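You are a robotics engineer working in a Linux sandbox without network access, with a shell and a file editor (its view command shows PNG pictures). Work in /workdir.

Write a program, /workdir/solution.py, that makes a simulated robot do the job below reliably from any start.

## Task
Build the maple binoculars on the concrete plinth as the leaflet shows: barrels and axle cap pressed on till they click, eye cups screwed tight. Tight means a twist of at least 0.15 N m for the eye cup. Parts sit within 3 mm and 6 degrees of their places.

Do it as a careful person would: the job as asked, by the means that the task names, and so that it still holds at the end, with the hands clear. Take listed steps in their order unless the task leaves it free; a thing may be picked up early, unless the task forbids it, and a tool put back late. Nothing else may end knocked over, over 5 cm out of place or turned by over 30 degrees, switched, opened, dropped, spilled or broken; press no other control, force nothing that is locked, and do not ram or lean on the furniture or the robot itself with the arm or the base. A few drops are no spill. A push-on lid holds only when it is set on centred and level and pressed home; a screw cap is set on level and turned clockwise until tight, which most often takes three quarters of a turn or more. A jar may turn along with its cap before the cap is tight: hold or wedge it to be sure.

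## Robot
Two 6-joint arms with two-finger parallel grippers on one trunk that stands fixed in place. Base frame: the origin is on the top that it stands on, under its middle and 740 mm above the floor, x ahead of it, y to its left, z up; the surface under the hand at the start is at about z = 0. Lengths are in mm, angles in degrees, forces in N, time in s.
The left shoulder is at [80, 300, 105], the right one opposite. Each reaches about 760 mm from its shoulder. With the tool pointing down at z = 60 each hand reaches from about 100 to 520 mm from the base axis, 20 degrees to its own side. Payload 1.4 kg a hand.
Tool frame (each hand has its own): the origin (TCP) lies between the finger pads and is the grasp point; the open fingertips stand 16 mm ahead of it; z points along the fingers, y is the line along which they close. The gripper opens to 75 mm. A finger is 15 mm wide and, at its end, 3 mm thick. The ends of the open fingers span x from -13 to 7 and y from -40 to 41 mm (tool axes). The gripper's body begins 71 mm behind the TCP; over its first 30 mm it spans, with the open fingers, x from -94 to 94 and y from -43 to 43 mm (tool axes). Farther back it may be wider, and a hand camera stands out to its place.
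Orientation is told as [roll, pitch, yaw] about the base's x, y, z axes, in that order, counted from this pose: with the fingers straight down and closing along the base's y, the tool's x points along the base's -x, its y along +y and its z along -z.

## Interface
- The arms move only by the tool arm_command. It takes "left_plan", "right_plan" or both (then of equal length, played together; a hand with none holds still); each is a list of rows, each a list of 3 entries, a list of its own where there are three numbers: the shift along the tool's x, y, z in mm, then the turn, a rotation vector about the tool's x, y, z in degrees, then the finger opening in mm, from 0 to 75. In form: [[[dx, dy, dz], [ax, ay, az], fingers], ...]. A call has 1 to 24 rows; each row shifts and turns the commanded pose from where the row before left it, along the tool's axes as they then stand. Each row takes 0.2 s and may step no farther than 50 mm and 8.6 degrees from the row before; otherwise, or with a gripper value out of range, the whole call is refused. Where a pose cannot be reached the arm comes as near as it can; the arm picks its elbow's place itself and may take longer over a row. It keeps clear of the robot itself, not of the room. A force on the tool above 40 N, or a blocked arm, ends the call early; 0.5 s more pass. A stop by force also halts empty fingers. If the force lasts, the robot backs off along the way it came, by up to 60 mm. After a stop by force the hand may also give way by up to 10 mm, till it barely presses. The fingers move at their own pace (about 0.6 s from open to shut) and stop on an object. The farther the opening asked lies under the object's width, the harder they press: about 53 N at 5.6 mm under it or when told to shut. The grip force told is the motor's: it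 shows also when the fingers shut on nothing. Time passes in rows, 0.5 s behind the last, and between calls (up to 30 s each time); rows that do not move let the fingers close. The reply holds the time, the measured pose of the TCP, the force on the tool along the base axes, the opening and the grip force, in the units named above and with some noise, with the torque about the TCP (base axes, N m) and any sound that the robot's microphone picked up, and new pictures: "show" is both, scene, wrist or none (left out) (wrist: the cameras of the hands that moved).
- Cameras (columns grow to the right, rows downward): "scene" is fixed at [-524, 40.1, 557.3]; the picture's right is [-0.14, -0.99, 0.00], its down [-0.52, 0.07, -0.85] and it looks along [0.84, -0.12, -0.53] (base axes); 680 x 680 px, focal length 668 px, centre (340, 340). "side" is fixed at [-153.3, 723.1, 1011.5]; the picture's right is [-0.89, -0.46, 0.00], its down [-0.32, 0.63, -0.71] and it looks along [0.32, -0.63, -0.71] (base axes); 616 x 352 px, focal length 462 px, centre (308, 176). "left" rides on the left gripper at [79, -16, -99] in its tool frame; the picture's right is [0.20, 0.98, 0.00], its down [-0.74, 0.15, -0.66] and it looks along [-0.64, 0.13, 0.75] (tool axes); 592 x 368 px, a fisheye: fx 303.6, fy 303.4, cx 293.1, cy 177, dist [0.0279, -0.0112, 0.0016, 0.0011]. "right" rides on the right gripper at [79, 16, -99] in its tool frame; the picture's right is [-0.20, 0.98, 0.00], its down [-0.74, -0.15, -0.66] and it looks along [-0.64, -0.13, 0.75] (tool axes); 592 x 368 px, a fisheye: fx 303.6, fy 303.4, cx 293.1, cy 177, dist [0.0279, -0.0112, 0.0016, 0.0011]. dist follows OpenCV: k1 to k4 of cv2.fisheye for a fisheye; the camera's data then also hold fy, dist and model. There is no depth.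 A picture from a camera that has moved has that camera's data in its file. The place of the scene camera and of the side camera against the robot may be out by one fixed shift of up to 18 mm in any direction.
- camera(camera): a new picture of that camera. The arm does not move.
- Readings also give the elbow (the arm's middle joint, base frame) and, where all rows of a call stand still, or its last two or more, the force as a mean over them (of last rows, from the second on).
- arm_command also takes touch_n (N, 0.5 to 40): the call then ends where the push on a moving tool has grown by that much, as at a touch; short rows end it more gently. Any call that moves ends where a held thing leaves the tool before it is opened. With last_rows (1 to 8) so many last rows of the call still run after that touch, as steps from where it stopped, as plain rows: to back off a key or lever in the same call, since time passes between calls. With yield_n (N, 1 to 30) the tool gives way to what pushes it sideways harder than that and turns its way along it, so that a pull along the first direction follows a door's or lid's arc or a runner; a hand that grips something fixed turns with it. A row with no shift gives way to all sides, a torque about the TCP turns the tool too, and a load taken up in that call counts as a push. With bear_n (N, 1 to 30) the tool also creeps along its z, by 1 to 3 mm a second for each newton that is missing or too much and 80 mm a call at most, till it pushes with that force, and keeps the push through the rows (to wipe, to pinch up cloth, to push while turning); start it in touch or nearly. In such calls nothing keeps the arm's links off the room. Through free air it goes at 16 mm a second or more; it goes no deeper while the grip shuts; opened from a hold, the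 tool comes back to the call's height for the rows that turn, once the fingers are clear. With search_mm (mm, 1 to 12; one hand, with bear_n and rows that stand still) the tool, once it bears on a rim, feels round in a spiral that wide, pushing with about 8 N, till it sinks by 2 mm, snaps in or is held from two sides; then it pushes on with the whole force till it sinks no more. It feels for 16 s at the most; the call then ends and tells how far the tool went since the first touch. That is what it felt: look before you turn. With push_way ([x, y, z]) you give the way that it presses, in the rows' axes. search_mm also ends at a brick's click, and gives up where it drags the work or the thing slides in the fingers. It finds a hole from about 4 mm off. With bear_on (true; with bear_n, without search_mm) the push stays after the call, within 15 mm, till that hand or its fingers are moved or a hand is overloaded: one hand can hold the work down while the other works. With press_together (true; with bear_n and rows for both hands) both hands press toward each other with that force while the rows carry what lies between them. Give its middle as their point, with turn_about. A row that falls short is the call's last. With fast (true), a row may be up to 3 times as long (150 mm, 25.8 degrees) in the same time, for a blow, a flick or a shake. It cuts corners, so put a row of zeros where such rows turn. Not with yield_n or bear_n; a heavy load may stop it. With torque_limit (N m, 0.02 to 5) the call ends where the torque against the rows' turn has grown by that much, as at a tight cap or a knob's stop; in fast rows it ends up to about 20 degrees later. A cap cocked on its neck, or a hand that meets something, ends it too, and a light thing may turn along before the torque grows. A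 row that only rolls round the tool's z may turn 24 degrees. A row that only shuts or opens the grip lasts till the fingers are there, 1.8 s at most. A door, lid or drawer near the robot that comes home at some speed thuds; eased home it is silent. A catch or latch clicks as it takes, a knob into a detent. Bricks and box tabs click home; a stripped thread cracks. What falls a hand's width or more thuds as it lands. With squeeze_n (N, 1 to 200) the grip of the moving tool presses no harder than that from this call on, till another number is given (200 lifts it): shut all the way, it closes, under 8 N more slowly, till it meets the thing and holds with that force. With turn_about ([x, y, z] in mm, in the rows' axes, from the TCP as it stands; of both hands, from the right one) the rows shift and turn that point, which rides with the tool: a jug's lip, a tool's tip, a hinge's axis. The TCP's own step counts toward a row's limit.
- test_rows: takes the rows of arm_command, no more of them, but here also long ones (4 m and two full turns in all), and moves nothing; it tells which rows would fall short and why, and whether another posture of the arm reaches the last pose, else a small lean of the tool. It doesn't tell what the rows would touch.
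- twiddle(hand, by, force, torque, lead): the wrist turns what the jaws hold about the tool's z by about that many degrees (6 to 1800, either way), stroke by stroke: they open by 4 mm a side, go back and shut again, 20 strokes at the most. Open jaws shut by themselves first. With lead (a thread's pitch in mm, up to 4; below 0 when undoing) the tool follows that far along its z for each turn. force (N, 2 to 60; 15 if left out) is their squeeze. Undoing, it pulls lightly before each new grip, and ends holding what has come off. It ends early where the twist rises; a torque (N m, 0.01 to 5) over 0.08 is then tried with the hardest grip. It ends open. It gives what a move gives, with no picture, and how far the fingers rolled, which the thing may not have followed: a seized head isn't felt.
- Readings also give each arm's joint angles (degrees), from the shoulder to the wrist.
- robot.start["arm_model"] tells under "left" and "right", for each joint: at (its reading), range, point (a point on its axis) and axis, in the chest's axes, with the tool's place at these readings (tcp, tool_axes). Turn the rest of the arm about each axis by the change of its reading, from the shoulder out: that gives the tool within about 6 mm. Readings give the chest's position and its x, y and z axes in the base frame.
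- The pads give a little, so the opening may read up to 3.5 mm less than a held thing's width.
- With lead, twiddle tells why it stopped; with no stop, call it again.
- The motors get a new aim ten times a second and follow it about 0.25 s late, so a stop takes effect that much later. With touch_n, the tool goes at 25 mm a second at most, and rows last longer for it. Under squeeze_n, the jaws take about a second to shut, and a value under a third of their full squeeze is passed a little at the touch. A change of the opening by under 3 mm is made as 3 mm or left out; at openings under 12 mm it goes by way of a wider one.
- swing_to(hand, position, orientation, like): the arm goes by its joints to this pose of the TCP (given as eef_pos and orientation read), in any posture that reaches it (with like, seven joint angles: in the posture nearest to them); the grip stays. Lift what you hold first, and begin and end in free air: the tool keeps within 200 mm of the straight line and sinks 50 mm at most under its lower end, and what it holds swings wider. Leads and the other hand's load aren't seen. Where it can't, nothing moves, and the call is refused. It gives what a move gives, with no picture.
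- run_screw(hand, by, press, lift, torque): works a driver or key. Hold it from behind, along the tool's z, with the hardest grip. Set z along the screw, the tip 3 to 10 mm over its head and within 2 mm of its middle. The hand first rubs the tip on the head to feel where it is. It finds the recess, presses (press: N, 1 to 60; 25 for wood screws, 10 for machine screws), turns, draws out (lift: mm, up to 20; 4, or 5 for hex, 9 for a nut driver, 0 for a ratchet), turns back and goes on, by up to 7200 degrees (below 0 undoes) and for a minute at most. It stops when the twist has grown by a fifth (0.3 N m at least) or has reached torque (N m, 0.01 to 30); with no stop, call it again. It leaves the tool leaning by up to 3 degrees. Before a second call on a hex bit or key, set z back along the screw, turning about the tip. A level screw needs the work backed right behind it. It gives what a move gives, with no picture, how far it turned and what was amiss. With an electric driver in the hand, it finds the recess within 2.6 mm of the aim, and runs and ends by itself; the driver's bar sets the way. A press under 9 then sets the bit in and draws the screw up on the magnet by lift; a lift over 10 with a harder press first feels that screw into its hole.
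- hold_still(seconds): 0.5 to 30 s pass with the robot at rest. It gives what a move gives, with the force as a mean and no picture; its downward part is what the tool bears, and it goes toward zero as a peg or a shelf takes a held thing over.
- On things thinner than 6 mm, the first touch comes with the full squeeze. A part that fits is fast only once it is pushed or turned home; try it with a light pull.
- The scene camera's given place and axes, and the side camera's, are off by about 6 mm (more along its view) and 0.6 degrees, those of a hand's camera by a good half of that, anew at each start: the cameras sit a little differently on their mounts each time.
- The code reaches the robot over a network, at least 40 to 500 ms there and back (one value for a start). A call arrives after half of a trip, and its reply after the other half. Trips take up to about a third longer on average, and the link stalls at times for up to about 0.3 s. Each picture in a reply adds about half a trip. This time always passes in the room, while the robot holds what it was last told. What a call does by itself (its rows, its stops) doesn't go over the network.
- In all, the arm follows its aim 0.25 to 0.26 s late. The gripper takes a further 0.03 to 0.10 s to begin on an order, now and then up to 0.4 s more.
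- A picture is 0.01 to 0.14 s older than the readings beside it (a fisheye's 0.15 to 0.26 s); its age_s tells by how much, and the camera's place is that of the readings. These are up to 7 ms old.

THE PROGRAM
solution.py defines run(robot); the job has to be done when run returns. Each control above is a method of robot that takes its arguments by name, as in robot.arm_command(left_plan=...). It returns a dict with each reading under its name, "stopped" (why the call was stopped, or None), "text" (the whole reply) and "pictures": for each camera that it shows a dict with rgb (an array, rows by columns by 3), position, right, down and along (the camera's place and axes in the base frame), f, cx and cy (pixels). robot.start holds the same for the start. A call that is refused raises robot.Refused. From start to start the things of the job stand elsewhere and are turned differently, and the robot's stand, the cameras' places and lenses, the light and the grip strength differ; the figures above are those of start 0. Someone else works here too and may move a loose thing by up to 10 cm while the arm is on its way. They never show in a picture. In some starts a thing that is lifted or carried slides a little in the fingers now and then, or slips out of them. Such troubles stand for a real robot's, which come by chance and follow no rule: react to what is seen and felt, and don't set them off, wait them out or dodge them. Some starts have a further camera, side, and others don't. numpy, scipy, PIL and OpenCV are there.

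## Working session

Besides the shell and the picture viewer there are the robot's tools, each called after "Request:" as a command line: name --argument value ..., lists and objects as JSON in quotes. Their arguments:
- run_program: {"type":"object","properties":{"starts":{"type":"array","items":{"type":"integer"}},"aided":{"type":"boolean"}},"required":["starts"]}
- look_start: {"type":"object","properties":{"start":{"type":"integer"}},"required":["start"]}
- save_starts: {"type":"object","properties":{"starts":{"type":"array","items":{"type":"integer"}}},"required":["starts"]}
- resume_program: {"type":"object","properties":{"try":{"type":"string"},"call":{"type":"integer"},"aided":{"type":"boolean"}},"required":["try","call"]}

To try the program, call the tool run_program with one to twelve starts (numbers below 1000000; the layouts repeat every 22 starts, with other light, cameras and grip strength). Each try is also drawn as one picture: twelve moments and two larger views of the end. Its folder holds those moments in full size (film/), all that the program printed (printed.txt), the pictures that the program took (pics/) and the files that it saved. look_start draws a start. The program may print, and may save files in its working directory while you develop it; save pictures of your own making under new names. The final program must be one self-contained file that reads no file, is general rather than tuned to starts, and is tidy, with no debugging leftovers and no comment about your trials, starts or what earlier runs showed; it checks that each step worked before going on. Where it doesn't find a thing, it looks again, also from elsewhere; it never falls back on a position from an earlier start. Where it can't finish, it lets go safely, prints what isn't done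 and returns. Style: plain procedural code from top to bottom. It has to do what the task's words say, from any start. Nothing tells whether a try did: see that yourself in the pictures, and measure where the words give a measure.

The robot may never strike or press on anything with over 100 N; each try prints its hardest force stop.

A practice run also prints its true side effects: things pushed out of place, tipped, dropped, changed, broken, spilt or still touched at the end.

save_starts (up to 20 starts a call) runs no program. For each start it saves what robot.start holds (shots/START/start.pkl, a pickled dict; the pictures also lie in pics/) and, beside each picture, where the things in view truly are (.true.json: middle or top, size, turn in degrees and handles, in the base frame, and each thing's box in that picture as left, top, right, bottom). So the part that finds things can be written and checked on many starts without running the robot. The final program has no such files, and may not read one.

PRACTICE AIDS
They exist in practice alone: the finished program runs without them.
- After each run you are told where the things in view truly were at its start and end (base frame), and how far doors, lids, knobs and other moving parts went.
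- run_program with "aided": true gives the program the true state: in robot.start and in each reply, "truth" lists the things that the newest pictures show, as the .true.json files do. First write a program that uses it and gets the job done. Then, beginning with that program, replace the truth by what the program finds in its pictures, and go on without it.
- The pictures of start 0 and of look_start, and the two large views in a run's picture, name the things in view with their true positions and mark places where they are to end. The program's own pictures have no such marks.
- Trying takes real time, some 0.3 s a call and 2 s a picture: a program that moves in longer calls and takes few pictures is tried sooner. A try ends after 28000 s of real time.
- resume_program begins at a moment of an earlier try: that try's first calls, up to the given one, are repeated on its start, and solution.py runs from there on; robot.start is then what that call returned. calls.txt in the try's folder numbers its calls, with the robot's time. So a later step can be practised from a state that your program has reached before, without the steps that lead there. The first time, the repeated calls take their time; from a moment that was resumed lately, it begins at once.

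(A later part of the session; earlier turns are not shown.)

```bash
cd /workdir; cat src/7_hand*
```

```text
# ---------------------------------------------------------------- ways to hold a part

ALL_ROUND = np.arange(0, 360, 15)
TILTS = (-42, -36, -30, -24, -12, 0, 10, 17, 25, 35, 40, 44, 49, 55, 60)


def site(width, tips, x=0, yaws=ALL_ROUND, cost=0):
    """A place to grip an upright part: its width there, the fingertips' height, and the ways the hand may face."""
    return Record(width=width, tips=tips, x=x, yaws=yaws, cost=cost)


SITES = {
    "lens hood": [site(56, 13)],
    "lens": [site(41, 6.5)],
    "barrel": [site(15.8, 55)],
    "bridge": [site(42, 2.5, yaws=(0, 180)), site(6.6, 35, cost=4)],
    "prism housing": [site(48, 10, yaws=(0, 180)), site(6.6, 38, x=20, cost=4)],
    "yoke": [site(30.2, 2.5, x=x, yaws=(0, 180), cost=abs(x) / 8) for x in (0, -14, 14, -29, 29)],
    "focus ring": [site(26.4, 2.5)],
    "dioptre ring": [site(26.4, 2.5)],
    "axle cap": [site(16.2, 3)],
    "long eyepiece": [site(24.2, 8)],
    "short eyepiece": [site(24.2, 3)],
    "eye cup": [site(31, 8)],
}


def lies(pose):
    return slant(pose) > 45


def lying_pose(form, x, y, yaw):
    return shift(x, y, form.lying[1]) @ turn(2, yaw) @ turn(1, form.lying[0])


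def site_tools(place, yaws, tilts):
    """Tool poses, in the part's axes, with the lowest corner of the fingertips at the site's height."""
    tools = shift(place.x) @ pointing(yaws, tilts) @ inv(PINCH)
    tools[..., 2, 3] += place.tips + 6 * np.cos(tilts * DEG) + 6.3 * np.abs(np.sin(tilts * DEG))
    return tools


def grips(part, pose):
    """The ways to grip a part that rests at this pose, in groups of one width: tool poses in the part's axes."""
    if lies(pose):
        rolls, yaws, tilts = grid((-30, -15, 0, 15, 30), (0, 180), np.arange(-40, 63, 6)).T
        z = 16 if part.name == "barrel" else part.form.height / 2
        level = inv(pose) @ shift(*apply(pose, z * UP)) @ turn(2, heading(pose[:, 2]))
        width = -2 * side_distance(next(layer for layer in part.form.layers if layer.z1 > z), z * UP)
        return [Record(tools=turn(2, rolls) @ level @ pointing(yaws, tilts) @ inv(PINCH), width=width,
                       tilts=tilts, cost=(rolls / 20) ** 2)]
    groups = []
    for place in SITES[part.name]:
        yaws, tilts = grid(place.yaws, TILTS).T
        groups.append(Record(tools=site_tools(place, yaws, tilts), width=place.width, tilts=tilts,
                             cost=place.cost + ((tilts - 10) / 20) ** 2))
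    return groups


def wide(width):
    return min(width + 18, 75)


def away(tools):
    """The direction in which the hand comes and goes."""
    return unit(UP - tools[..., :3, 2])


def hand_cost(arm, tools, opening, rise=0, ignore=()):
    """How awkward it is for the hand to stand at these poses, to leave them, and to come down on them by rise.

    At the top of the rise it may lean by a few degrees.
    """
    poses = np.stack([tools] * 4)
    poses[1:, :, 2, 3] += np.array([3, 3, 3 + rise])[:, None]
    poses[2, :, :3, 3] += 20 * away(tools)
    joints = solve(true_base(arm), poses)
    margins, room = slack(arm, joints), np.zeros(len(tools))
    margin = (margins + np.array([0, 0, 4, 4])[:, None]).min(0)
    for stage in joints[1:4 if rise else 3]:
        fine = np.flatnonzero((margin > 2) & (room >= 0))
        if len(fine):
            clear = clearance(arm, stage[fine], opening, ignore, laden=False)
            room[fine] = np.where(clear < 3, -1, np.maximum(room[fine], 20 / np.maximum(clear, 3)))
    return np.where((margin > 2) & (room >= 0), room + 25 / np.maximum(margin, 2), np.inf)


def wariness(tools):
    """The extra cost of tool poses that are like those that have been tried before."""
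    return sum(8 * np.exp(-norm((tools - tool)[:, :3] * [2, 2, 2, 0.03], axis=(1, 2))) for tool in job.tried)


def holds(part, pose, ignore=()):
    """The grips by which the arms can take a part from this pose, each with its cost."""
    found = []
    for arm, group in itertools.product(job.arms.values(), grips(part, pose)):
        tools = pose @ group.tools
        cost = group.cost + hand_cost(arm, tools, wide(group.width), ignore=[part, *ignore]) + wariness(tools)
        order = [i for i in np.argsort(cost) if np.isfinite(cost[i])]
        if not part.form.period and not lies(pose):
            order = list({group.tilts[i]: i for i in order[::-1]}.values())
        if order:
            found.append(Record(arm=arm, tools=group.tools[order], tilts=group.tilts[order], cost=cost[order], width=group.width))
    return found


def cheapest(options):
    return min((option for option in options if option), key=lambda option: option.cost, default=None)


def best_grip(part, ways, goals, rise=0, ignore=()):
    """Of these ways to take a part, the easiest that also takes it to one of the goals; or None."""
    options = []
    for way in ways:
        tools = (goals[:, None] @ way.tools).reshape(-1, 4, 4)
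        cost = hand_cost(way.arm, tools, way.width + 10, rise, [part, *ignore]).reshape(len(goals), -1) + way.cost
        cost += np.array([(slant(goal) / 15) ** 2 * (not lies(goal)) for goal in goals])[:, None]
        goal, tool = np.unravel_index(cost.argmin(), cost.shape)
        if np.isfinite(cost.min()):
            options.append(Record(part=part, arm=way.arm, tool=way.tools[tool], width=way.width, goal=goals[goal],
                                  cost=cost.min() + (way.arm is not job.working)))
    return cheapest(options)


# ---------------------------------------------------------------- taking and leaving

def in_hand(part):
    """A held part's pose in the tool's axes."""
    return mount(part.holder) @ part.pose


def lead_point(arm):
    """The point of the hand that matters: the held part's origin, or the pinch of the fingers."""
    return in_hand(held_by(arm)) if held_by(arm) else PINCH


def straight(arm, goal, pace=4):
    """The postures that take the hand's lead point straight to a pose."""
    return glide(arm, posture(arm), lead_point(arm), goal, pace)


def way_off(arm, joints, ignore=()):
    """Postures that lead from these joints into free air, or as far as there is room."""
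    tool = tool_pose(arm, joints)
    direction = UP if held_by(arm) else away(tool)
    path = glide(arm, joints, lead_point(arm), shift(*120 * direction) @ tool @ lead_point(arm), 10.1)
    room = clearance(arm, np.vstack([joints, path]), arm.opening, ignore, laden=False)
    free = (clearance(arm, path, arm.opening) > ROOM + 6) & (lowest(arm, path) > TALLEST_PART + 10)
    cramped = room[2:] < min(room[:2].min() - 1, 8)
    return path[:np.argmax(np.r_[free[:-1] | cramped, True]) + 1]


def way_to(arm, goal, ignore=()):
    """Postures that take the hand's lead point from free air to just short of a pose."""
    joints = solve(true_base(arm), goal @ inv(lead_point(arm)))
    if slack(arm, joints) < -8:
        raise Trouble(f"the {arm.name} arm does not reach")
    return way_off(arm, glide(arm, joints, lead_point(arm), goal, 10)[-1], ignore)[::-1]


def leave(arm):
    """Takes the hand from where it has worked into free air."""
    free_move(arm, way_off(arm, posture(arm)))


def sight(arm, part, within_mm=12, close=False):
    """Looks at a part, which has to be where it is thought to be. From close by, its edges have to show."""
    before = part.pose
    job.last_place = before[:3, 3]
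    view = look(arm, searching=True)
    if not known(part) or part.number not in view.seen and (
            close or colour_share(view, part, seen_pose(view, part), "table") > 0.15):
        forget(part)
        raise Trouble(f"the {part.name} is not where it was")
    if norm(gap(before, part.pose)[:3]) > within_mm:
        raise Trouble(f"the {part.name} has moved")


def weighing(axes, tolerances):
    """Weights for a miss, from tolerances along and about these axes."""
    return block_diag(axes[:3, :3].T, axes[:3, :3].T) / np.array(tolerances, float)[:, None]


def surround(grip):
    """Brings the open fingers round a part."""
    arm, part = grip.arm, grip.part
    tool = part.pose @ grip.tool
    drive(arm, straight(arm, shift(z=1.5) @ tool @ PINCH))
    leeway = np.interp((tool @ PINCH)[2, 3], [11, 15], [1, 1.8])  # in height, which is less close to the table
    if settle(arm, PINCH, tool @ PINCH, weighing(turn(2, heading(tool[:, 1])), [1.5, 1.2, leeway, 1.5, 1.2, 2])) > 4:
        raise Trouble(f"the hand does not get round the {part.name}")


def pick(grip):
    """Grips a part, measures how it sits in the hand, and lifts it."""
    arm, part = grip.arm, grip.part
    job.last_grip, part.taken_from = part.pose @ grip.tool, part.pose
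    take_over(arm)
    arm.opening = wide(grip.width)
    travel(arm, way_to(arm, part.pose @ grip.tool @ PINCH, [part])[0])
    sight(arm, part)
    free_move(arm, way_to(arm, part.pose @ grip.tool @ PINCH, [part]))
    sight(arm, part, close=True)
    surround(grip)
    set_fingers(arm, 0)
    if not grip.width - 5 < arm.width < grip.width + 2:
        add_doubt(part, [5, 5, 0, 0, 0, 10])
        set_fingers(arm, wide(grip.width))
        raise Trouble(f"the grip on the {part.name} has failed")
    arm.opening = max(grip.width - 10, 0)
    tool = tool_pose(arm)
    part.pose = shift(*tool[:2, 1] * (tool[:3, 1] @ (tool - part.pose @ grip.tool)[:3, 3])) @ part.pose
    add_doubt(part, [1, 1, 0.1, 0.7, 0.7, 3])
    view = look(arm)
    by_state = seen_by_state(view, part)
    doubt = by_state @ job.doubt @ by_state.T
    part.pose, part.holder, part.width, part.planned = seen_pose(view, part), arm, arm.width, grip.goal @ grip.tool
    set_doubt(part.slot, np.zeros(6))
    job.doubt[part.slot, part.slot] = doubt
    leave(arm)


def feel_hold(arm):
    """Makes sure that the part is still in the hand."""
    part = held_by(arm)
    if arm.width < part.width - 3:
        lose(part, world_pose(part)[:3, 3])
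        raise Trouble(f"the {part.name} has slipped out")


def check_hold(arm):
    feel_hold(arm)
    look(arm)


def let_go(arm, pose, spreads):
    """Opens the hand. The part is expected to come to rest at this pose."""
    feel_hold(arm)
    part = held_by(arm)
    part.pose, part.holder = pose, None
    reset_doubt(part, spreads)
    set_fingers(arm, part.width + 12)


def touch_down(part, pose):
    """The pose lowered or raised till the part touches the table."""
    return shift(z=-apply(pose, part.form.skin)[:, 2].min()) @ pose


def put_down(arm):
    """Sets the held part on the table as planned. A part that leans a little rights itself."""
    part = held_by(arm)

    def lowered():
        return touch_down(part, part.planned @ in_hand(part))

    travel(arm, way_to(arm, lowered())[0])
    check_hold(arm)
    free_move(arm, way_to(arm, lowered()))
    check_hold(arm)
    for _ in range(3):
        height = apply(world_pose(part), part.form.skin)[:, 2].min()
        if height > 0.7:
            drive(arm, straight(arm, shift(z=-height - 2) @ world_pose(part)))
    pose = world_pose(part)
    if lies(pose):
        rest = lying_pose(part.form, *pose[:2, 3], heading(pose[:, 2]))
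    else:
        rest = shift(*pose[:2, 3]) @ turn(2, heading(pose[:, 0]))
    scatter = 3 + abs(slant(pose) - slant(rest)) / 3
    let_go(arm, rest, [scatter, scatter, 0.15, 0.15, 0.15, scatter])
    leave(arm)
    sight(arm, part, 30)
```

```bash
cd /workdir; cat src/6_survey*
```

```text
# ---------------------------------------------------------------- the table

CELL = 8
CELL_AXES = np.arange(-300, 1100, CELL), np.arange(-1000, 900, CELL)
CELLS = grid(*CELL_AXES, [0])
MAP_SHAPE = tuple(len(axis) for axis in CELL_AXES)


def cell_colours(view, z=0):
    """The colour that each cell of the table shows at the height z (-1 if it is not in view), and its pixel."""
    pixels = project(view, apply(inv(view.pose), CELLS + z * UP))
    open_to = within(view, pixels, 2) & (sample(view.hand, pixels) == 0)
    return np.where(open_to, sample(view.colours, pixels).astype(int), -1), pixels


def bare_cells(view):
    colours, pixels = cell_colours(view)
    plain = cv2.erode((view.colours == COLOUR_INDEX["table"]).astype(np.uint8), np.ones((3, 3)))
    return (colours >= 0) & (sample(plain, pixels) > 0) & (norm(CELLS - view.pose[:3, 3], axis=1) < 4 * view.pose[2, 3])


def map_table(views):
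    """Outlines the table top. Its sides that face away from the robot count as walls."""
    bare = np.any([bare_cells(view) for view in views], 0).reshape(MAP_SHAPE).astype(np.uint8)
    _, labels, sizes, _ = cv2.connectedComponentsWithStats(cv2.morphologyEx(bare, cv2.MORPH_OPEN, np.ones((4, 4))))
    cells = CELLS[((labels > 0) & (sizes[labels, 4] > 0.1 * sizes[1:, 4].max())).ravel(), :2]
    sides = ConvexHull(cells).equations
    job.inland = -(CELLS[:, :2] @ sides[:, :2].T + sides[:, 2]).max(1)
    job.walls = sides[sides[:, 0] > -0.3] * [1, 1, -1] - [0, 0, 5]


def board_pose(x, y, yaw):
    return shift(x, y) @ turn(2, yaw) @ turn(1, BOARD_LEAN)


def find_leaflet(views):
    """Places the leaflet's board where the pictures show white on it and bare table round its foot."""
    def evidence(z):
        white, bare = np.zeros((2, len(CELLS)), np.float32)
        for view in views:
            colours, pixels = cell_colours(view, z)
            bright = np.log(sample(view.tone[..., 1], pixels)) > view.light + 0.25
            white += (colours > 0) & (colours <= COLOUR_INDEX["concrete"]) & bright
            bare += colours == COLOUR_INDEX["table"]
        return (np.minimum(white, 3) / 3 - 3 * np.minimum(bare, 2) / 2).reshape(MAP_SHAPE), np.minimum(bare, 1).reshape(MAP_SHAPE)

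    across = np.linspace(-0.48, 0.48, 13) * BOARD_WIDTH
    probes = [(evidence(z)[0], grid([z * np.tan(BOARD_LEAN * DEG) + 4], across)) for z in (10, 60, 120, 190, 250)]
    around = np.vstack([grid([-8, -24], across), grid([10, 40], np.array([-1, 1]) * (BOARD_WIDTH / 2 + 12))])
    probes.append((evidence(0)[1], around))
    best = (-np.inf, None)
    for yaw in np.arange(-80, 80, 1.5):
        score = np.zeros(MAP_SHAPE, np.float32)
        for image, points in probes:
            for step in np.round(points @ turn(2, yaw)[:2, :2].T / CELL).astype(int):
                score += np.roll(image, -step, (0, 1))
        score = np.where(job.inland > 0, score.ravel(), -np.inf)
        if score.max() > best[0]:
            best = (score.max(), (*CELLS[score.argmax(), :2], yaw))
    x, y, yaw = best[1]
    job.leaflet = [fixture(BOARD, board_pose(x, y, yaw)), fixture(STAND, shift(x, y) @ turn(2, yaw))]


def free_room(ignore=None):
    """How far each cell of the table top lies from its edge and from all that stands on it."""
    room, top = job.inland.copy(), job.inland > 0
    for thing in job.parts + job.fixtures + job.leaflet:
        if not thing.holder and thing is not ignore:
            for z in (5, 25):
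                room[top] = np.minimum(room[top], distance_to(thing.form.layers, apply(inv(thing.pose), CELLS[top] + z * UP)))
    return room


def label_sign(views):
    """How plainly the pictures show the red label on the plinth's -y side (above 0) or on its +y side."""
    plinth, total = named("plinth")[0], 0
    for view, side in itertools.product(views, (-1, 1)):
        place_camera(view)
        pose, redness = seen_pose(view, plinth), []
        for along in (np.arange(-18, 19, 4), np.r_[-70:-39:6, 40:71:6]):
            points = grid(along, [side * 45.4], (13, 16, 19))
            pixels = project(view, apply(pose, points[in_sight(view, plinth, pose, points)]))
            if len(pixels) > 12:
                tone = sample(view.tone, pixels)
                redness.append(np.percentile(np.log(tone[:, 0] / tone[:, 1]), 60))
        eye = inv(pose)[:3, 3]
        if len(redness) == 2 and side * unit(eye)[1] > 0.3:
            total -= side * np.clip((redness[0] - redness[1] - 0.1) / 0.1, -1, 2) * min(1, 300 / norm(eye))
    return total


# ---------------------------------------------------------------- looking round

def outlook(arm, azimuth, radius, z, tilt, aside=0, roll=0):
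    """Postures with the hand at a place round the arm's base. Angles count towards the robot's middle."""
    inward = -np.sign(arm.base[1, 3])
    hand = turn(1, -np.asarray(tilt)) @ DOWN @ turn(0, inward * np.asarray(aside)) @ turn(2, inward * np.asarray(roll))
    hand[..., 0, 3], hand[..., 2, 3] = radius, z
    return solve(np.eye(4), turn(2, inward * np.asarray(azimuth)) @ hand)


def park(arm):
    """Draws the arm back over its own base."""
    rests = outlook(arm, np.array([0, -20, -40, 20]), 150, 165, 5)
    arm.rest = rests[np.argmax(np.minimum(clearance(arm, rests, 75), 25))]
    if np.abs(arm.rest - posture(arm)).max() > 3:
        travel(arm, arm.rest)


def draw_back(arm):
    """The first move, when nothing is known of the room: straight back towards the base."""
    arm.rest = np.r_[posture(arm)[0], outlook(arm, 0, 150, 165, 5)[1:]]
    free_move(arm, between(posture(arm), arm.rest))


def look_round(arm):
    """Pictures from close to the arm's base, turned every way so that its errors show."""
    views = []
    for place in ((25, 175, 160, 5, 0, 0), (40, 190, 190, 20, 10, 15), (60, 165, 150, 0, 0, -15),
                  (80, 200, 200, 25, -10, 10), (50, 215, 230, 35, 15, 40), (30, 160, 150, 0, -20, -35),
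                  (5, 140, 135, -10, 0, 0), (-10, 210, 220, 30, 0, -25), (-40, 170, 170, 10, 15, 20)):
        goal = outlook(arm, *place)
        if slack(arm, goal) > 2 and clearance(arm, goal[None], 75)[0] > ROOM and lowest(arm, goal[None])[0] > TALLEST_PART + 10:
            travel(arm, goal)
            views.append(look(arm, searching=True))
    park(arm)
    return views


def study(views):
    """Makes a new map of the parts from these pictures. Gives the length of the edges that agree with it."""
    for part in list(job.parts):
        forget(part)
    for view in views + views:
        read_view(view)
    return sum(fit.length for view in views for fit in view.seen.values())


def calibrate(arm, views):
    """Learns an arm's errors on a map of its own. The first picture sways the outcome, so several are tried."""
    outcomes = []
    for first in range(3):
        arm.error = ERROR_MEAN.copy()
        set_doubt(arm.slot, ERROR_SPREAD)
        outcomes.append((study(views[first:] + views[:first]), arm.error, job.doubt[arm.slot, arm.slot].copy()))
    for part in list(job.parts):
        forget(part)
    _, arm.error, doubt = max(outcomes, key=lambda outcome: outcome[0])
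    job.doubt[arm.slot, arm.slot] = 3 * doubt


def survey():
    """Learns each arm's errors, then makes one map from all the pictures."""
    views = []
    for arm in job.arms.values():
        draw_back(arm)
    for arm in job.arms.values():
        own = look_round(arm)
        calibrate(arm, own)
        views += own
    study(views)
    fixed = [new_view(picture, name) for name, picture in job.robot.start["pictures"].items() if name not in job.arms]
    map_table(views + fixed)
    find_leaflet(views)
    job.surveyed = True
    search(views + fixed)
    if "plinth" in lacking():
        raise Trouble("the plinth is not to be found")
    face_label(views)


def face_label(views):
    """Turns the plinth's axes so that the label is on its -y side, with more pictures if need be."""
    plinth = named("plinth")[0]
    for x, y in ((0, 90), (0, -90), (60, 60), (-60, -60), (60, -60), (-60, 60)):
        if abs(label_sign(views)) > 1.5:
            break
        views = views + look_over(np.exp(-norm(CELLS - apply(plinth.pose, np.array([x, y, 0])), axis=1) / 15))
    if abs(label_sign(views)) < 0.5:
        raise Trouble("the plinth's label is not to be seen")
    plinth.pose = plinth.pose @ turn(2, 0 if label_sign(views) > 0 else 180)


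def best_outlooks(weights, views):
    """Arms and free postures, away from these views, from which a picture shows most of the weighted cells well."""
    chosen = job.random.choice(len(CELLS), 200, p=weights / weights.sum())
    found = []
    for arm in job.arms.values():
        places = grid(np.arange(-75, 110, 15), np.arange(130, 660, 55), (125, 170, 230), (-15, 5, 25, 45), (0,), (-45, 0, 45))
        goals = outlook(arm, *places.T)
        goals = goals[slack(arm, goals) > 4]
        tools = tool_pose(arm, goals)
        gain = well_seen(arm.view, apply(inv(tools @ mount(arm)), CELLS[chosen])).sum(1)
        gain *= tools[:, 1, 3] * np.sign(arm.base[1, 3]) > -60
        for view in views:
            gain *= 1 - 0.7 * np.exp(-(norm((tools @ mount(arm) - view.pose)[:, :3, 3], axis=1) / 60) ** 2)
        gain /= 1 + np.abs((goals - posture(arm)) / STRIDE).max(1) / 60 + 0.5 * (arm is not job.working)
        order = np.argsort(-gain)[:400]
        order = order[(clearance(arm, goals[order], 75) > 25) & (lowest(arm, goals[order]) > TALLEST_PART + 15)][:4]
        found += [(gain[i], arm, goals[i]) for i in order]
    return [entry[1:] for entry in sorted(found, key=lambda entry: -entry[0])]


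def look_over(weights, views=()):
    """Takes a new picture of the weighted cells. Gives a list of that view, or an empty one if no arm gets there."""
    for arm, goal in best_outlooks(weights, views):
        try:
            take_over(arm)
            arm.opening = 75.0
            travel(arm, goal)
        except Trouble:
            continue
        return [look(arm, searching=True)]
    return []


def well_seen(view, seen):
    """How good a picture gives of points in the camera's axes, from 0 to 1."""
    pixels = project(view, seen)
    open_to = within(view, pixels, 25) & (sample(cv2.dilate(view.hand, np.ones((31, 31))), pixels) == 0)
    return open_to * np.clip((400 - norm(seen, axis=-1)) / 150, 0, 1)


def hints(view):
    """How strongly each cell is suggested by a patch of about the size and colour of a lacking part."""
    strength = np.zeros(len(CELLS))
    for patch in patches(view, lacking())[0]:
        spot = on_level(view, patch.pixel, 8)
        size = np.sqrt(patch.area / np.pi) * norm(spot - view.pose[:3, 3]) / view.focal[0]
        if any(SHAPES[name].colour == patch.colour and 0.35 < size / SHAPES[name].size < 1.3 for name in lacking()):
            strength += np.exp(-(norm(CELLS - spot, axis=1) / 25) ** 2)
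    return strength


def search(views, near=None, tries=25):
    """Looks where the pictures hint at a part or have not shown bare table, till no part is lacking."""
    interest = np.ones(len(CELLS)) if near is None else 0.01 + np.exp(-(norm(CELLS[:, :2] - near[:2], axis=1) / 120) ** 2)
    interest *= np.min([norm(CELLS - arm.base[:3, 3], axis=1) for arm in job.arms.values()], 0) < 760
    hinted = [(view, hints(view)) for view in views if lacking()]
    for view in views:
        interest *= np.where(bare_cells(view), 0.05 if view.arm else 0.3, 1)
    for _ in range(tries):
        if not lacking():
            return
        weights = (interest + 30 * sum(strength for _, strength in hinted)) * (free_room() > 15)
        sought = lacking()
        for view in look_over(weights, [old for old, _ in hinted]):
            left = np.where(bare_cells(view), 0.03, 1 - 0.7 * well_seen(view, apply(inv(view.pose), CELLS)))
            interest *= left
            hinted = [(old, strength * left * (lacking() == sought or hints(old) > 0.01)) for old, strength in hinted]
            hinted.append((view, 0.3 * left * hints(view)))


def take_over(arm):
    """Gets the other arm out of the way of this one."""
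    if job.working is not arm:
        park(other_arm(arm))
    job.working = arm
```

```bash
cd /workdir; cat src/3_see*
```

```text
# ---------------------------------------------------------------- pictures

# Log red/green and log blue/green, counted from those of the table top.
COLOURS = {"table": (0, 0), "grey": (0.16, 0.12), "concrete": (0.2, -0.04), "maple": (0.31, -0.13),
           "walnut": (0.52, -0.21), "red": (1.1, 0.02), "blue": (-0.45, 0.6), "brass": (0.42, -0.8),
           "floor": (-0.05, 0.22)}
COLOUR_INDEX = {name: i for i, name in enumerate(list(COLOURS) + ["black"])}


def picture_pose(picture):
    left, _, right = np.linalg.svd(np.array([picture["right"], picture["down"], picture["along"]]).T)
    pose = shift(*picture["position"])
    pose[:3, :3] = left @ right
    return pose


def table_tone(tones, camera):
    """The table top as this camera shows it: the greenest large area, unless a greener one has been seen before."""
    greenness = np.array([-1, -0.75, 0])
    lit, smooth = tones[..., 2] > 3.8, cv2.medianBlur(tones, 5) @ greenness
    table = lit & (smooth >= np.percentile(smooth[lit], 92))
    for _ in range(3):
        own = np.median(tones[table], 0)
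        off = norm(tones[..., :2] - own[:2], axis=-1)
        table = lit & (off < off[lit].min() + 0.08)
    before = job.table_colour.setdefault(camera, own)
    if table.mean() > 0.1 and (own - before) @ greenness > -0.06:
        job.table_colour[camera] = own
    return job.table_colour[camera]


def colour_map(rgb, camera):
    """Names each pixel's colour. The table top is the reference, which takes out the camera's cast."""
    light = np.log(cv2.GaussianBlur(rgb.astype(np.float32), (0, 0), 1.0) + 6)
    tones = np.dstack([light[..., 0] - light[..., 1], light[..., 2] - light[..., 1], light[..., 1]])
    red, blue, green = np.moveaxis(tones - table_tone(tones, camera), -1, 0)
    names = np.argmin([(red - a) ** 2 + (blue - b) ** 2 for a, b in COLOURS.values()], 0).astype(np.uint8)
    names[(names <= COLOUR_INDEX["concrete"]) & (names > 0) & (green < -0.35)] = COLOUR_INDEX["black"]
    names[(names == 0) & (green < -1.1)] = COLOUR_INDEX["black"]
    return names


def new_view(picture, camera):
    rgb = np.asarray(picture["rgb"])
    view = Record(focal=np.array([picture["f"], picture.get("fy", picture["f"])]),
                  centre=np.array([picture["cx"], picture["cy"]]), dist=picture.get("dist"),
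                  limit=np.array(rgb.shape[1::-1]) - 1, pose=picture_pose(picture), arm=job.arms.get(camera),
                  tone=cv2.GaussianBlur(rgb.astype(np.float32) + 6, (0, 0), 0.5),
                  colours=colour_map(rgb, camera), light=job.table_colour[camera][2],
                  hand=np.zeros(rgb.shape[:2], np.uint8), seen={})
    if view.arm:
        view.read = solve(view.arm.base, view.pose @ inv(view.arm.mount)) - GIVE * view.arm.strain
        view.width = view.arm.width
        for side, piece in HAND_PIECES:
            corners = apply(inv(mount(view.arm)) @ shift(y=side * view.width / 2), piece.corners)
            between = np.linspace(corners[:, None], corners[None], 7).reshape(-1, 3)
            paint(view.hand, project(view, between[between[:, 2] > 1]))
        view.hand = cv2.dilate(view.hand, np.ones((7, 7)))
    return view


def fisheye_gain(view, angle):
    return 1 + np.polyval(list(view.dist)[::-1] + [0], angle ** 2)


def project(view, points):
    """The pixels of points that are given in the camera's axes."""
    if view.dist is None:
        scale = 1 / np.maximum(points[..., 2], 1)
    else:
        off = np.hypot(points[..., 0], points[..., 1]) + 1e-9
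        angle = np.arctan2(off, points[..., 2])
        scale = angle * fisheye_gain(view, np.minimum(angle, 1.5)) / off
    return points[..., :2] * scale[..., None] * view.focal + view.centre


def on_level(view, pixels, z):
    """Where the pixels' rays meet the height z; far away for rays that do not go down."""
    flat = (np.asarray(pixels, float) - view.centre) / view.focal
    off = norm(flat, axis=-1, keepdims=True)
    angle = np.arctan(off)
    if view.dist is not None:
        for _ in range(5):
            angle = off / fisheye_gain(view, angle)
    ray = np.concatenate([unit(flat) * np.sin(angle), np.cos(angle)], -1) @ view.pose[:3, :3].T
    return view.pose[:3, 3] + ray * np.abs(view.pose[2, 3] - z) / np.maximum(-ray[..., 2:], 0.01)


def within(view, pixels, border=0):
    return ((pixels >= border) & (pixels <= view.limit - border)).all(-1)


def sample(image, pixels):
    x, y = (np.clip(pixels[..., i] + 0.5, 0, image.shape[1 - i] - 1).astype(int) for i in (0, 1))
    return image[y, x]


def paint(mask, pixels):
    cv2.fillConvexPoly(mask, cv2.convexHull(np.round(pixels * 8).astype(np.int32)), 1, shift=3)


def silhouette(view, hulls, pose):
    """The mask of a shape at this pose in the camera's axes."""
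    mask = np.zeros_like(view.hand)
    for hull in hulls:
        paint(mask, project(view, apply(pose, hull)))
    return mask


# ---------------------------------------------------------------- what a picture should show

def place_camera(view):
    """Updates the view's pose, and how that pose depends on the arm's errors."""
    arm = view.arm
    poses = chain(true_base(arm), view.read + joint_error(arm, view.read))
    view.pose = poses[6] @ mount(arm)
    joints = jacobian(poses, view.pose[:3, 3])
    view.by_error = np.hstack([lever(view.pose[:3, 3] - true_base(arm)[:3, 3]), joints, joints * loads(view.read),
                               joints, block_diag(poses[6, :3, :3], poses[6, :3, :3])])


def world_pose(part):
    """A held part's pose is kept in the axes of that hand's camera."""
    return tool_pose(part.holder) @ mount(part.holder) @ part.pose if part.holder else part.pose


def seen_pose(view, part):
    return part.pose if part.holder and part.holder is view.arm else inv(view.pose) @ world_pose(part)


def seen_by_state(view, part):
    """How the part's pose in the camera's axes depends on the filter's state."""
    matrix = np.zeros((6, len(job.doubt)))
    if part.holder:
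        matrix[:, part.slot] = np.eye(6)
    else:
        axes = block_diag(view.pose[:3, :3].T, view.pose[:3, :3].T)
        matrix[:, part.slot] = axes
        matrix[:, view.arm.slot] = -axes @ lever(part.pose[:3, 3] - view.pose[:3, 3]) @ view.by_error
    return matrix


def edges(form, eye):
    """A shape's rims and the lines where its sides turn away from the eye: points, sharp corners, and tangents.

    The tangents' length is the points' weight. It is less where two faces meet in view, as there the light decides,
    and well rounded corners count only where they are part of the outline.
    """
    corners, along, faces, chamfers = form.rims
    to_side, to_flat = ((eye - corners) * faces[:, 0]).sum(1)[:, None], ((eye - corners) * faces[:, 1]).sum(1)[:, None]
    outer = to_side * to_flat < 0
    rim = corners - chamfers * np.where(outer & (np.abs(to_side) > np.abs(to_flat)), faces[:, 0], faces[:, 1])
    plain = (outer | (chamfers < 0.65))[:, 0]
    points, tangents = [], [(along * np.where(outer, 1, 0.4))[plain]]
    for layer in form.layers:
        foot, rise, grow = outline(layer, layer.r0), layer.z1 - layer.z0, layer.r1 - layer.r0
        facing = ((eye[:2] - foot) * AROUND).sum(1) > grow / rise * (eye[2] - layer.z0)
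        count = int(rise / 2)
        for i in np.flatnonzero(facing != np.roll(facing, 1)):
            along = np.r_[AROUND[i] * grow, rise] / count
            points.append(np.r_[foot[i], layer.z0] + (np.arange(count)[:, None] + 0.5) * along)
            tangents.append(np.tile(along, (count, 1)))
    return np.vstack([rim[plain]] + points), np.vstack([corners[plain]] + points), np.vstack(tangents)


def behind_layers(layers, points, eye, margin):
    """Which points the layers, grown by the margin, hide from the eye."""
    way = eye - points
    way[np.abs(way) < 1e-6] = 1e-6
    start = 0.5 / norm(way, axis=1)
    flat = (way[:, :2] ** 2).sum(1)
    hidden = np.zeros(len(points), bool)
    for layer in layers:
        ends = (np.array([[layer.z0 + 0.1], [layer.z1 - 0.1]]) - points[:, 2]) / way[:, 2]
        enter, leave = np.maximum(ends.min(0), start), np.minimum(ends.max(0), 1)
        closest = [((x - points[:, 0]) * way[:, 0] - points[:, 1] * way[:, 1]) / flat for x in {layer.x0, layer.x1}]
        across = [(layer.x0 - points[:, 0]) / way[:, 0], -points[:, 1] / way[:, 1]]
        steps = np.minimum(np.maximum([enter, leave] + across + closest, enter), leave)
        on = points + steps[..., None] * way
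        blocked = (enter < leave) & (side_distance(layer, on).min(0) < margin)
        for x, radius in layer.holes:
            blocked &= np.hypot(on[:2, :, 0] - x, on[:2, :, 1]).max(0) > radius - margin
        hidden |= blocked
    return hidden


def behind_hand(arm, width, points):
    """Which points, given in the camera's axes, the hand hides."""
    hidden = np.zeros(len(points), bool)
    for side, piece in HAND_PIECES:
        camera = shift(y=-side * width / 2) @ mount(arm)
        room = 1.0 - piece.faces[:, 3] - piece.faces[:, :3] @ camera[:3, 3]
        rate = points @ camera[:3, :3].T @ piece.faces[:, :3].T + 1e-9
        enter = np.where(rate < 0, room / rate, 0).max(1)
        hidden |= enter < np.where(rate > 0, room / rate, 1).min(1).clip(max=1)
    return hidden


def in_sight(view, part, pose, points):
    """Which points of a part, at this pose in the camera's axes, the picture shows."""
    seen = apply(pose, points)
    keep = within(view, project(view, seen), 4)
    keep[keep] = ~behind_layers(part.form.layers, points[keep], inv(pose)[:3, 3], -0.15)
    keep[keep] = ~behind_hand(view.arm, view.width, seen[keep])
    middle = apply(pose, part.form.middle)
    for other in job.parts + job.leaflet[:1]:
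        if other is part or not keep.any():
            continue
        other_pose = seen_pose(view, other)
        centre = apply(other_pose, other.form.middle)
        along = np.clip(centre @ middle / (middle @ middle), 0, 1)
        if norm(centre - along * middle) < other.form.size + part.form.size:
            back = inv(other_pose)
            keep[keep] = ~behind_layers(other.form.layers, apply(back, seen[keep]), back[:3, 3], 0.5)
    return keep


def visible_edges(view, part, pose):
    points, corners, tangents = edges(part.form, inv(pose)[:3, 3])
    keep = in_sight(view, part, pose, corners)
    return points[keep], tangents[keep]


# ---------------------------------------------------------------- matching edges

def crossing(view, pose, points, tangents):
    """For edge points: pixel, direction across the edge, length in pixels, and pixels across per step of the pose."""
    seen, along = apply(pose, points), tangents @ pose[:3, :3].T
    normal = unit(np.cross(seen, along))
    pixels, across, ahead = project(view, np.stack([seen, seen + 0.1 * normal, seen + 0.1 * along]))
    rate = 10 * norm(across - pixels, axis=1)[:, None]
    by_step = rate * np.c_[normal, np.cross(seen - pose[:3, 3], normal) * DEG]
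    return pixels, unit(across - pixels), 10 * norm(ahead - pixels, axis=1), by_step


def contrast(tone, pixels, across):
    """How strongly brightness and colour change across the edge at these pixels (points x samples x 2)."""
    along = across[:, None, ::-1] * [1, -1]
    change = 0
    for aside, sign in itertools.product((-0.7, 0.7), (-0.5, 0.5)):
        at = (pixels + aside * along + sign * across[:, None]).astype(np.float32)
        light = cv2.remap(tone, at, None, cv2.INTER_LINEAR, borderMode=cv2.BORDER_REPLICATE)
        change = change + sign * light
    grey = change.mean(-1, keepdims=True)
    return np.sqrt((grey[..., 0] ** 2 + 2 * ((change - grey) ** 2).sum(-1)) / (4 * light.mean((1, 2))[:, None]))


def nearest_edge(view, pixels, across, reach):
    """How far across each point the likeliest edge lies, and how strong it is."""
    offsets = np.arange(-reach - 0.5, reach + 0.51, 0.5)
    strength = contrast(view.tone, pixels[:, None] + across[:, None] * offsets[:, None], across)
    left, here, right = strength[:, :-2], strength[:, 1:-1], strength[:, 2:]
    peaks = here * (here >= left) * (here > right)
    best = (np.arange(len(pixels)), (peaks * np.exp(-(offsets[1:-1] / reach) ** 2)).argmax(1))
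    fine = 0.25 * (left - right)[best] / np.minimum((left - 2 * here + right)[best], -1e-6)
    return offsets[1:-1][best[1]] + np.clip(fine, -0.25, 0.25), peaks[best]


def best_shift(view, pixels, across, doubt, reach):
    """The shift in the picture that lays the edge points best on edges."""
    some = slice(None, None, len(pixels) // 100 + 1)
    shifts = grid(*[np.linspace(-reach, reach, int(min(2 * reach + 1, 51)))] * 2)
    unlikely = ((shifts @ inv(doubt + np.eye(2))) * shifts).sum(1)
    shifts, unlikely = shifts[unlikely < 14], unlikely[unlikely < 14]
    strength = contrast(view.tone, pixels[some, None] + shifts, across[some])
    return shifts[(np.minimum(strength, 0.45).mean(0) * (1 - 0.015 * unlikely)).argmax()]


def match(view, part, pose, doubt, farthest=45):
    """Fits the part's edges to the picture, from a pose in the camera's axes that has this covariance.

    Gives the step from that pose and how many pixels it moves the edges, the picture's evidence as information
    and pull, and the share and length of the edges found.
    """
    points, tangents = visible_edges(view, part, pose)
    if len(points) < 12:
        return None
    pixels, across, length, by_step = crossing(view, pose, points, tangents)
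    if length.sum() < 30:
        return None
    step, reaches = np.zeros(6), (2.5, 1.5, 1.5)
    loose = np.sqrt(((by_step @ doubt) * by_step).sum(1).max())
    if loose > 1.0:
        middle = apply(pose, points.mean(0))
        moves = (project(view, middle + np.eye(3)) - project(view, middle)).T @ lever(middle - pose[:3, 3])[:3]
        spread_px = moves @ doubt @ moves.T
        found = best_shift(view, pixels, across, spread_px, min(3 * loose, farthest))
        gain = doubt @ moves.T @ inv(spread_px + 0.3 * np.eye(2))
        warp = np.sqrt(((by_step @ (doubt - gain @ moves @ doubt)) * by_step).sum(1).mean())
        step, reaches = gain @ found, [reach for reach in (10, 8, 6, 5) if reach < 2.5 * warp] + [4, 3, 2.5, 2, 1.5, 1.5]
    for reach in reaches:
        pixels, across, length, by_step = crossing(view, nudge(pose, step), points, tangents)
        offset, strength = nearest_edge(view, pixels, across, reach)
        weight = np.minimum(length / 3, 1) * np.clip((strength - 0.12) / 0.5, 0, 1) / 0.4 ** 2
        wanted, miss = offset + by_step @ step, offset
        for scale in (reach / 2, reach / 3, reach / 4):
            weighed = by_step.T * weight / (1 + (miss / scale) ** 2)
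            information, pull = weighed @ by_step, weighed @ wanted
            step = np.linalg.solve(np.eye(6) + doubt @ information, doubt @ pull)
            miss = wanted - by_step @ step
    good = (np.abs(miss) < np.maximum(0.7, 0.4 * norm(by_step[:, :3], axis=1))) & (strength > 0.2)
    return Record(step=step, pose=nudge(pose, step), information=information, pull=pull,
                  share=length[good].sum() / length.sum(), length=length[good].sum(),
                  moved=np.sqrt(np.average((by_step @ step) ** 2, weights=length)))


def colour_share(view, part, pose, colour):
    """The share of the part's open surface that shows this colour."""
    mask = cv2.erode(silhouette(view, part.form.body, pose), np.ones((3, 3))) > view.hand
    return np.mean(view.colours[mask] == COLOUR_INDEX[colour]) if mask.sum() > 15 else np.nan


# ---------------------------------------------------------------- the filter

def correct(by_state, information, pull):
    """One Kalman update of the arms' errors and the parts' poses."""
    shared = job.doubt @ by_state.T
    gain = shared @ inv(np.eye(len(pull)) + information @ by_state @ shared)
    change = gain @ pull
    job.doubt -= gain @ information @ shared.T
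    job.doubt = (job.doubt + job.doubt.T) / 2
    for arm in job.arms.values():
        arm.error = arm.error + change[arm.slot]
    for part in job.parts:
        part.pose = nudge(part.pose, change[part.slot])


def set_doubt(slot, spreads):
    job.doubt[slot, :] = job.doubt[:, slot] = 0
    job.doubt[slot, slot] = np.diag(np.square(spreads))


def looseness(part, spreads):
    """The covariance of a part's pose for these spreads along and about the table's axes."""
    axes = world_pose(part)[:3, :3] @ part.pose[:3, :3].T
    spin = part.pose[:3, 2] * (part.form.period == 0)
    factor = block_diag(axes.T, (np.eye(3) - np.outer(spin, spin)) @ axes.T) * spreads
    return factor @ factor.T


def add_doubt(part, spreads):
    job.doubt[part.slot, part.slot] += looseness(part, spreads)


def reset_doubt(part, spreads):
    set_doubt(part.slot, np.zeros(6))
    add_doubt(part, spreads)


def evidence(view, part, fit):
    """A fit's information and pull, allowing for the bias that blur gives to the edges of small things."""
    ray = apply(fit.pose, part.form.middle)
    pixel = norm(ray) / view.focal[0]
    bias = block_diag(np.eye(3) * (0.05 + 0.2 * pixel) ** 2 + np.outer(ray, ray) * (0.15 * pixel / part.form.size) ** 2,
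                      np.eye(3) * (0.3 * pixel / part.form.size / DEG) ** 2)
    damping = inv(np.eye(6) + fit.information @ bias)
    return damping @ fit.information, damping @ fit.pull


def use_fit(view, part, fit):
    correct(seen_by_state(view, part), *evidence(view, part, fit))
    place_camera(view)
    view.seen[part.number] = fit


def try_part(view, part, farthest=45):
    by_state = seen_by_state(view, part)
    return match(view, part, seen_pose(view, part), by_state @ job.doubt @ by_state.T, farthest)


def in_picture(view, part):
    middle = apply(seen_pose(view, part), part.form.middle)
    return norm(middle) < 40 * part.form.size and within(view, project(view, middle), -300 * part.form.size / norm(middle))


SLIP = [0.7, 0.7, 3, 3, 3, 1]  # how a part may slide in the fingers


def follow_held(view, part):
    """Keeps the pose that a held part had when it was gripped, unless the picture plainly shows that it has slid."""
    own = job.doubt[part.slot, part.slot]
    loose = own + looseness(part, SLIP)
    fit = match(view, part, part.pose, loose)
    if not fit:
        return
    kept, hand = part.pose, inv(mount(part.holder)) @ PINCH
    for angle in (-12, 12, -25, 25) if fit.share < 0.6 else ():
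        pose = hand @ turn(1, angle) @ inv(hand) @ kept
        other = match(view, part, pose, loose)
        if other and other.share > max(fit.share + 0.15, 0.65):
            part.pose, fit = pose, other
    if fit.share > 0.45:
        information, pull = evidence(view, part, fit)
        gains = [pull @ doubt @ np.linalg.solve(np.eye(6) + information @ doubt, pull) for doubt in (own, loose)]
        view.seen[part.number] = fit
        if part.pose is not kept or gains[1] - gains[0] > 12 and fit.moved > 1:
            add_doubt(part, SLIP)
            use_fit(view, part, fit)


def try_nearby(view, part, fit):
    """A part that fits badly may have been shifted or turned a little, a built one within its play. Gives the better fit."""
    by_state, kept = seen_by_state(view, part), part.pose
    spreads, share, length = ([1.5, 1.5, 0, 0.3, 0.3, 3], 0.85, 120) if part.built else ([4, 4, 0, 0, 0, 8], 0.65, 0)
    doubt = by_state @ job.doubt @ by_state.T + by_state[:, part.slot] @ looseness(part, spreads) @ by_state[:, part.slot].T
    for angle in (0, -18, 18) if part.form.period and not part.built else (0,):
        pose = nudge(kept, np.r_[0, 0, 0, 0, 0, angle])
        other = match(view, part, inv(view.pose) @ pose, doubt)
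        if other and other.share > max(fit.share + 0.15, share) and other.length > length:
            part.pose, fit = pose, other
    if part.pose is not kept:
        add_doubt(part, spreads)
    return fit


def absorb(view):
    """Matches the known parts in a hand's picture, the plainest first. Gives the loose ones that fit badly, and how."""
    arm = view.arm
    arm.error[JITTER] = 0
    set_doubt(slice(arm.slot.start + JITTER.start, arm.slot.start + JITTER.stop), ERROR_SPREAD[JITTER])
    place_camera(view)
    view.seen, doubted = {}, []
    if held_by(arm):
        follow_held(view, held_by(arm))
    for part in sorted(job.parts, key=lambda part: norm(seen_pose(view, part)[:3, 3]) / part.form.size):
        fit = not part.holder and in_picture(view, part) and try_part(view, part)
        if not fit:
            continue
        if fit.share < 0.72 and job.surveyed:
            fit = try_nearby(view, part, fit)
        if fit.share > 0.5 and not colour_share(view, part, fit.pose, "table") > 0.6:
            use_fit(view, part, fit)
        if not part.built and (fit.share < 0.75 or part.number not in view.seen):
            doubted.append((part, fit.share))
    return doubted
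```

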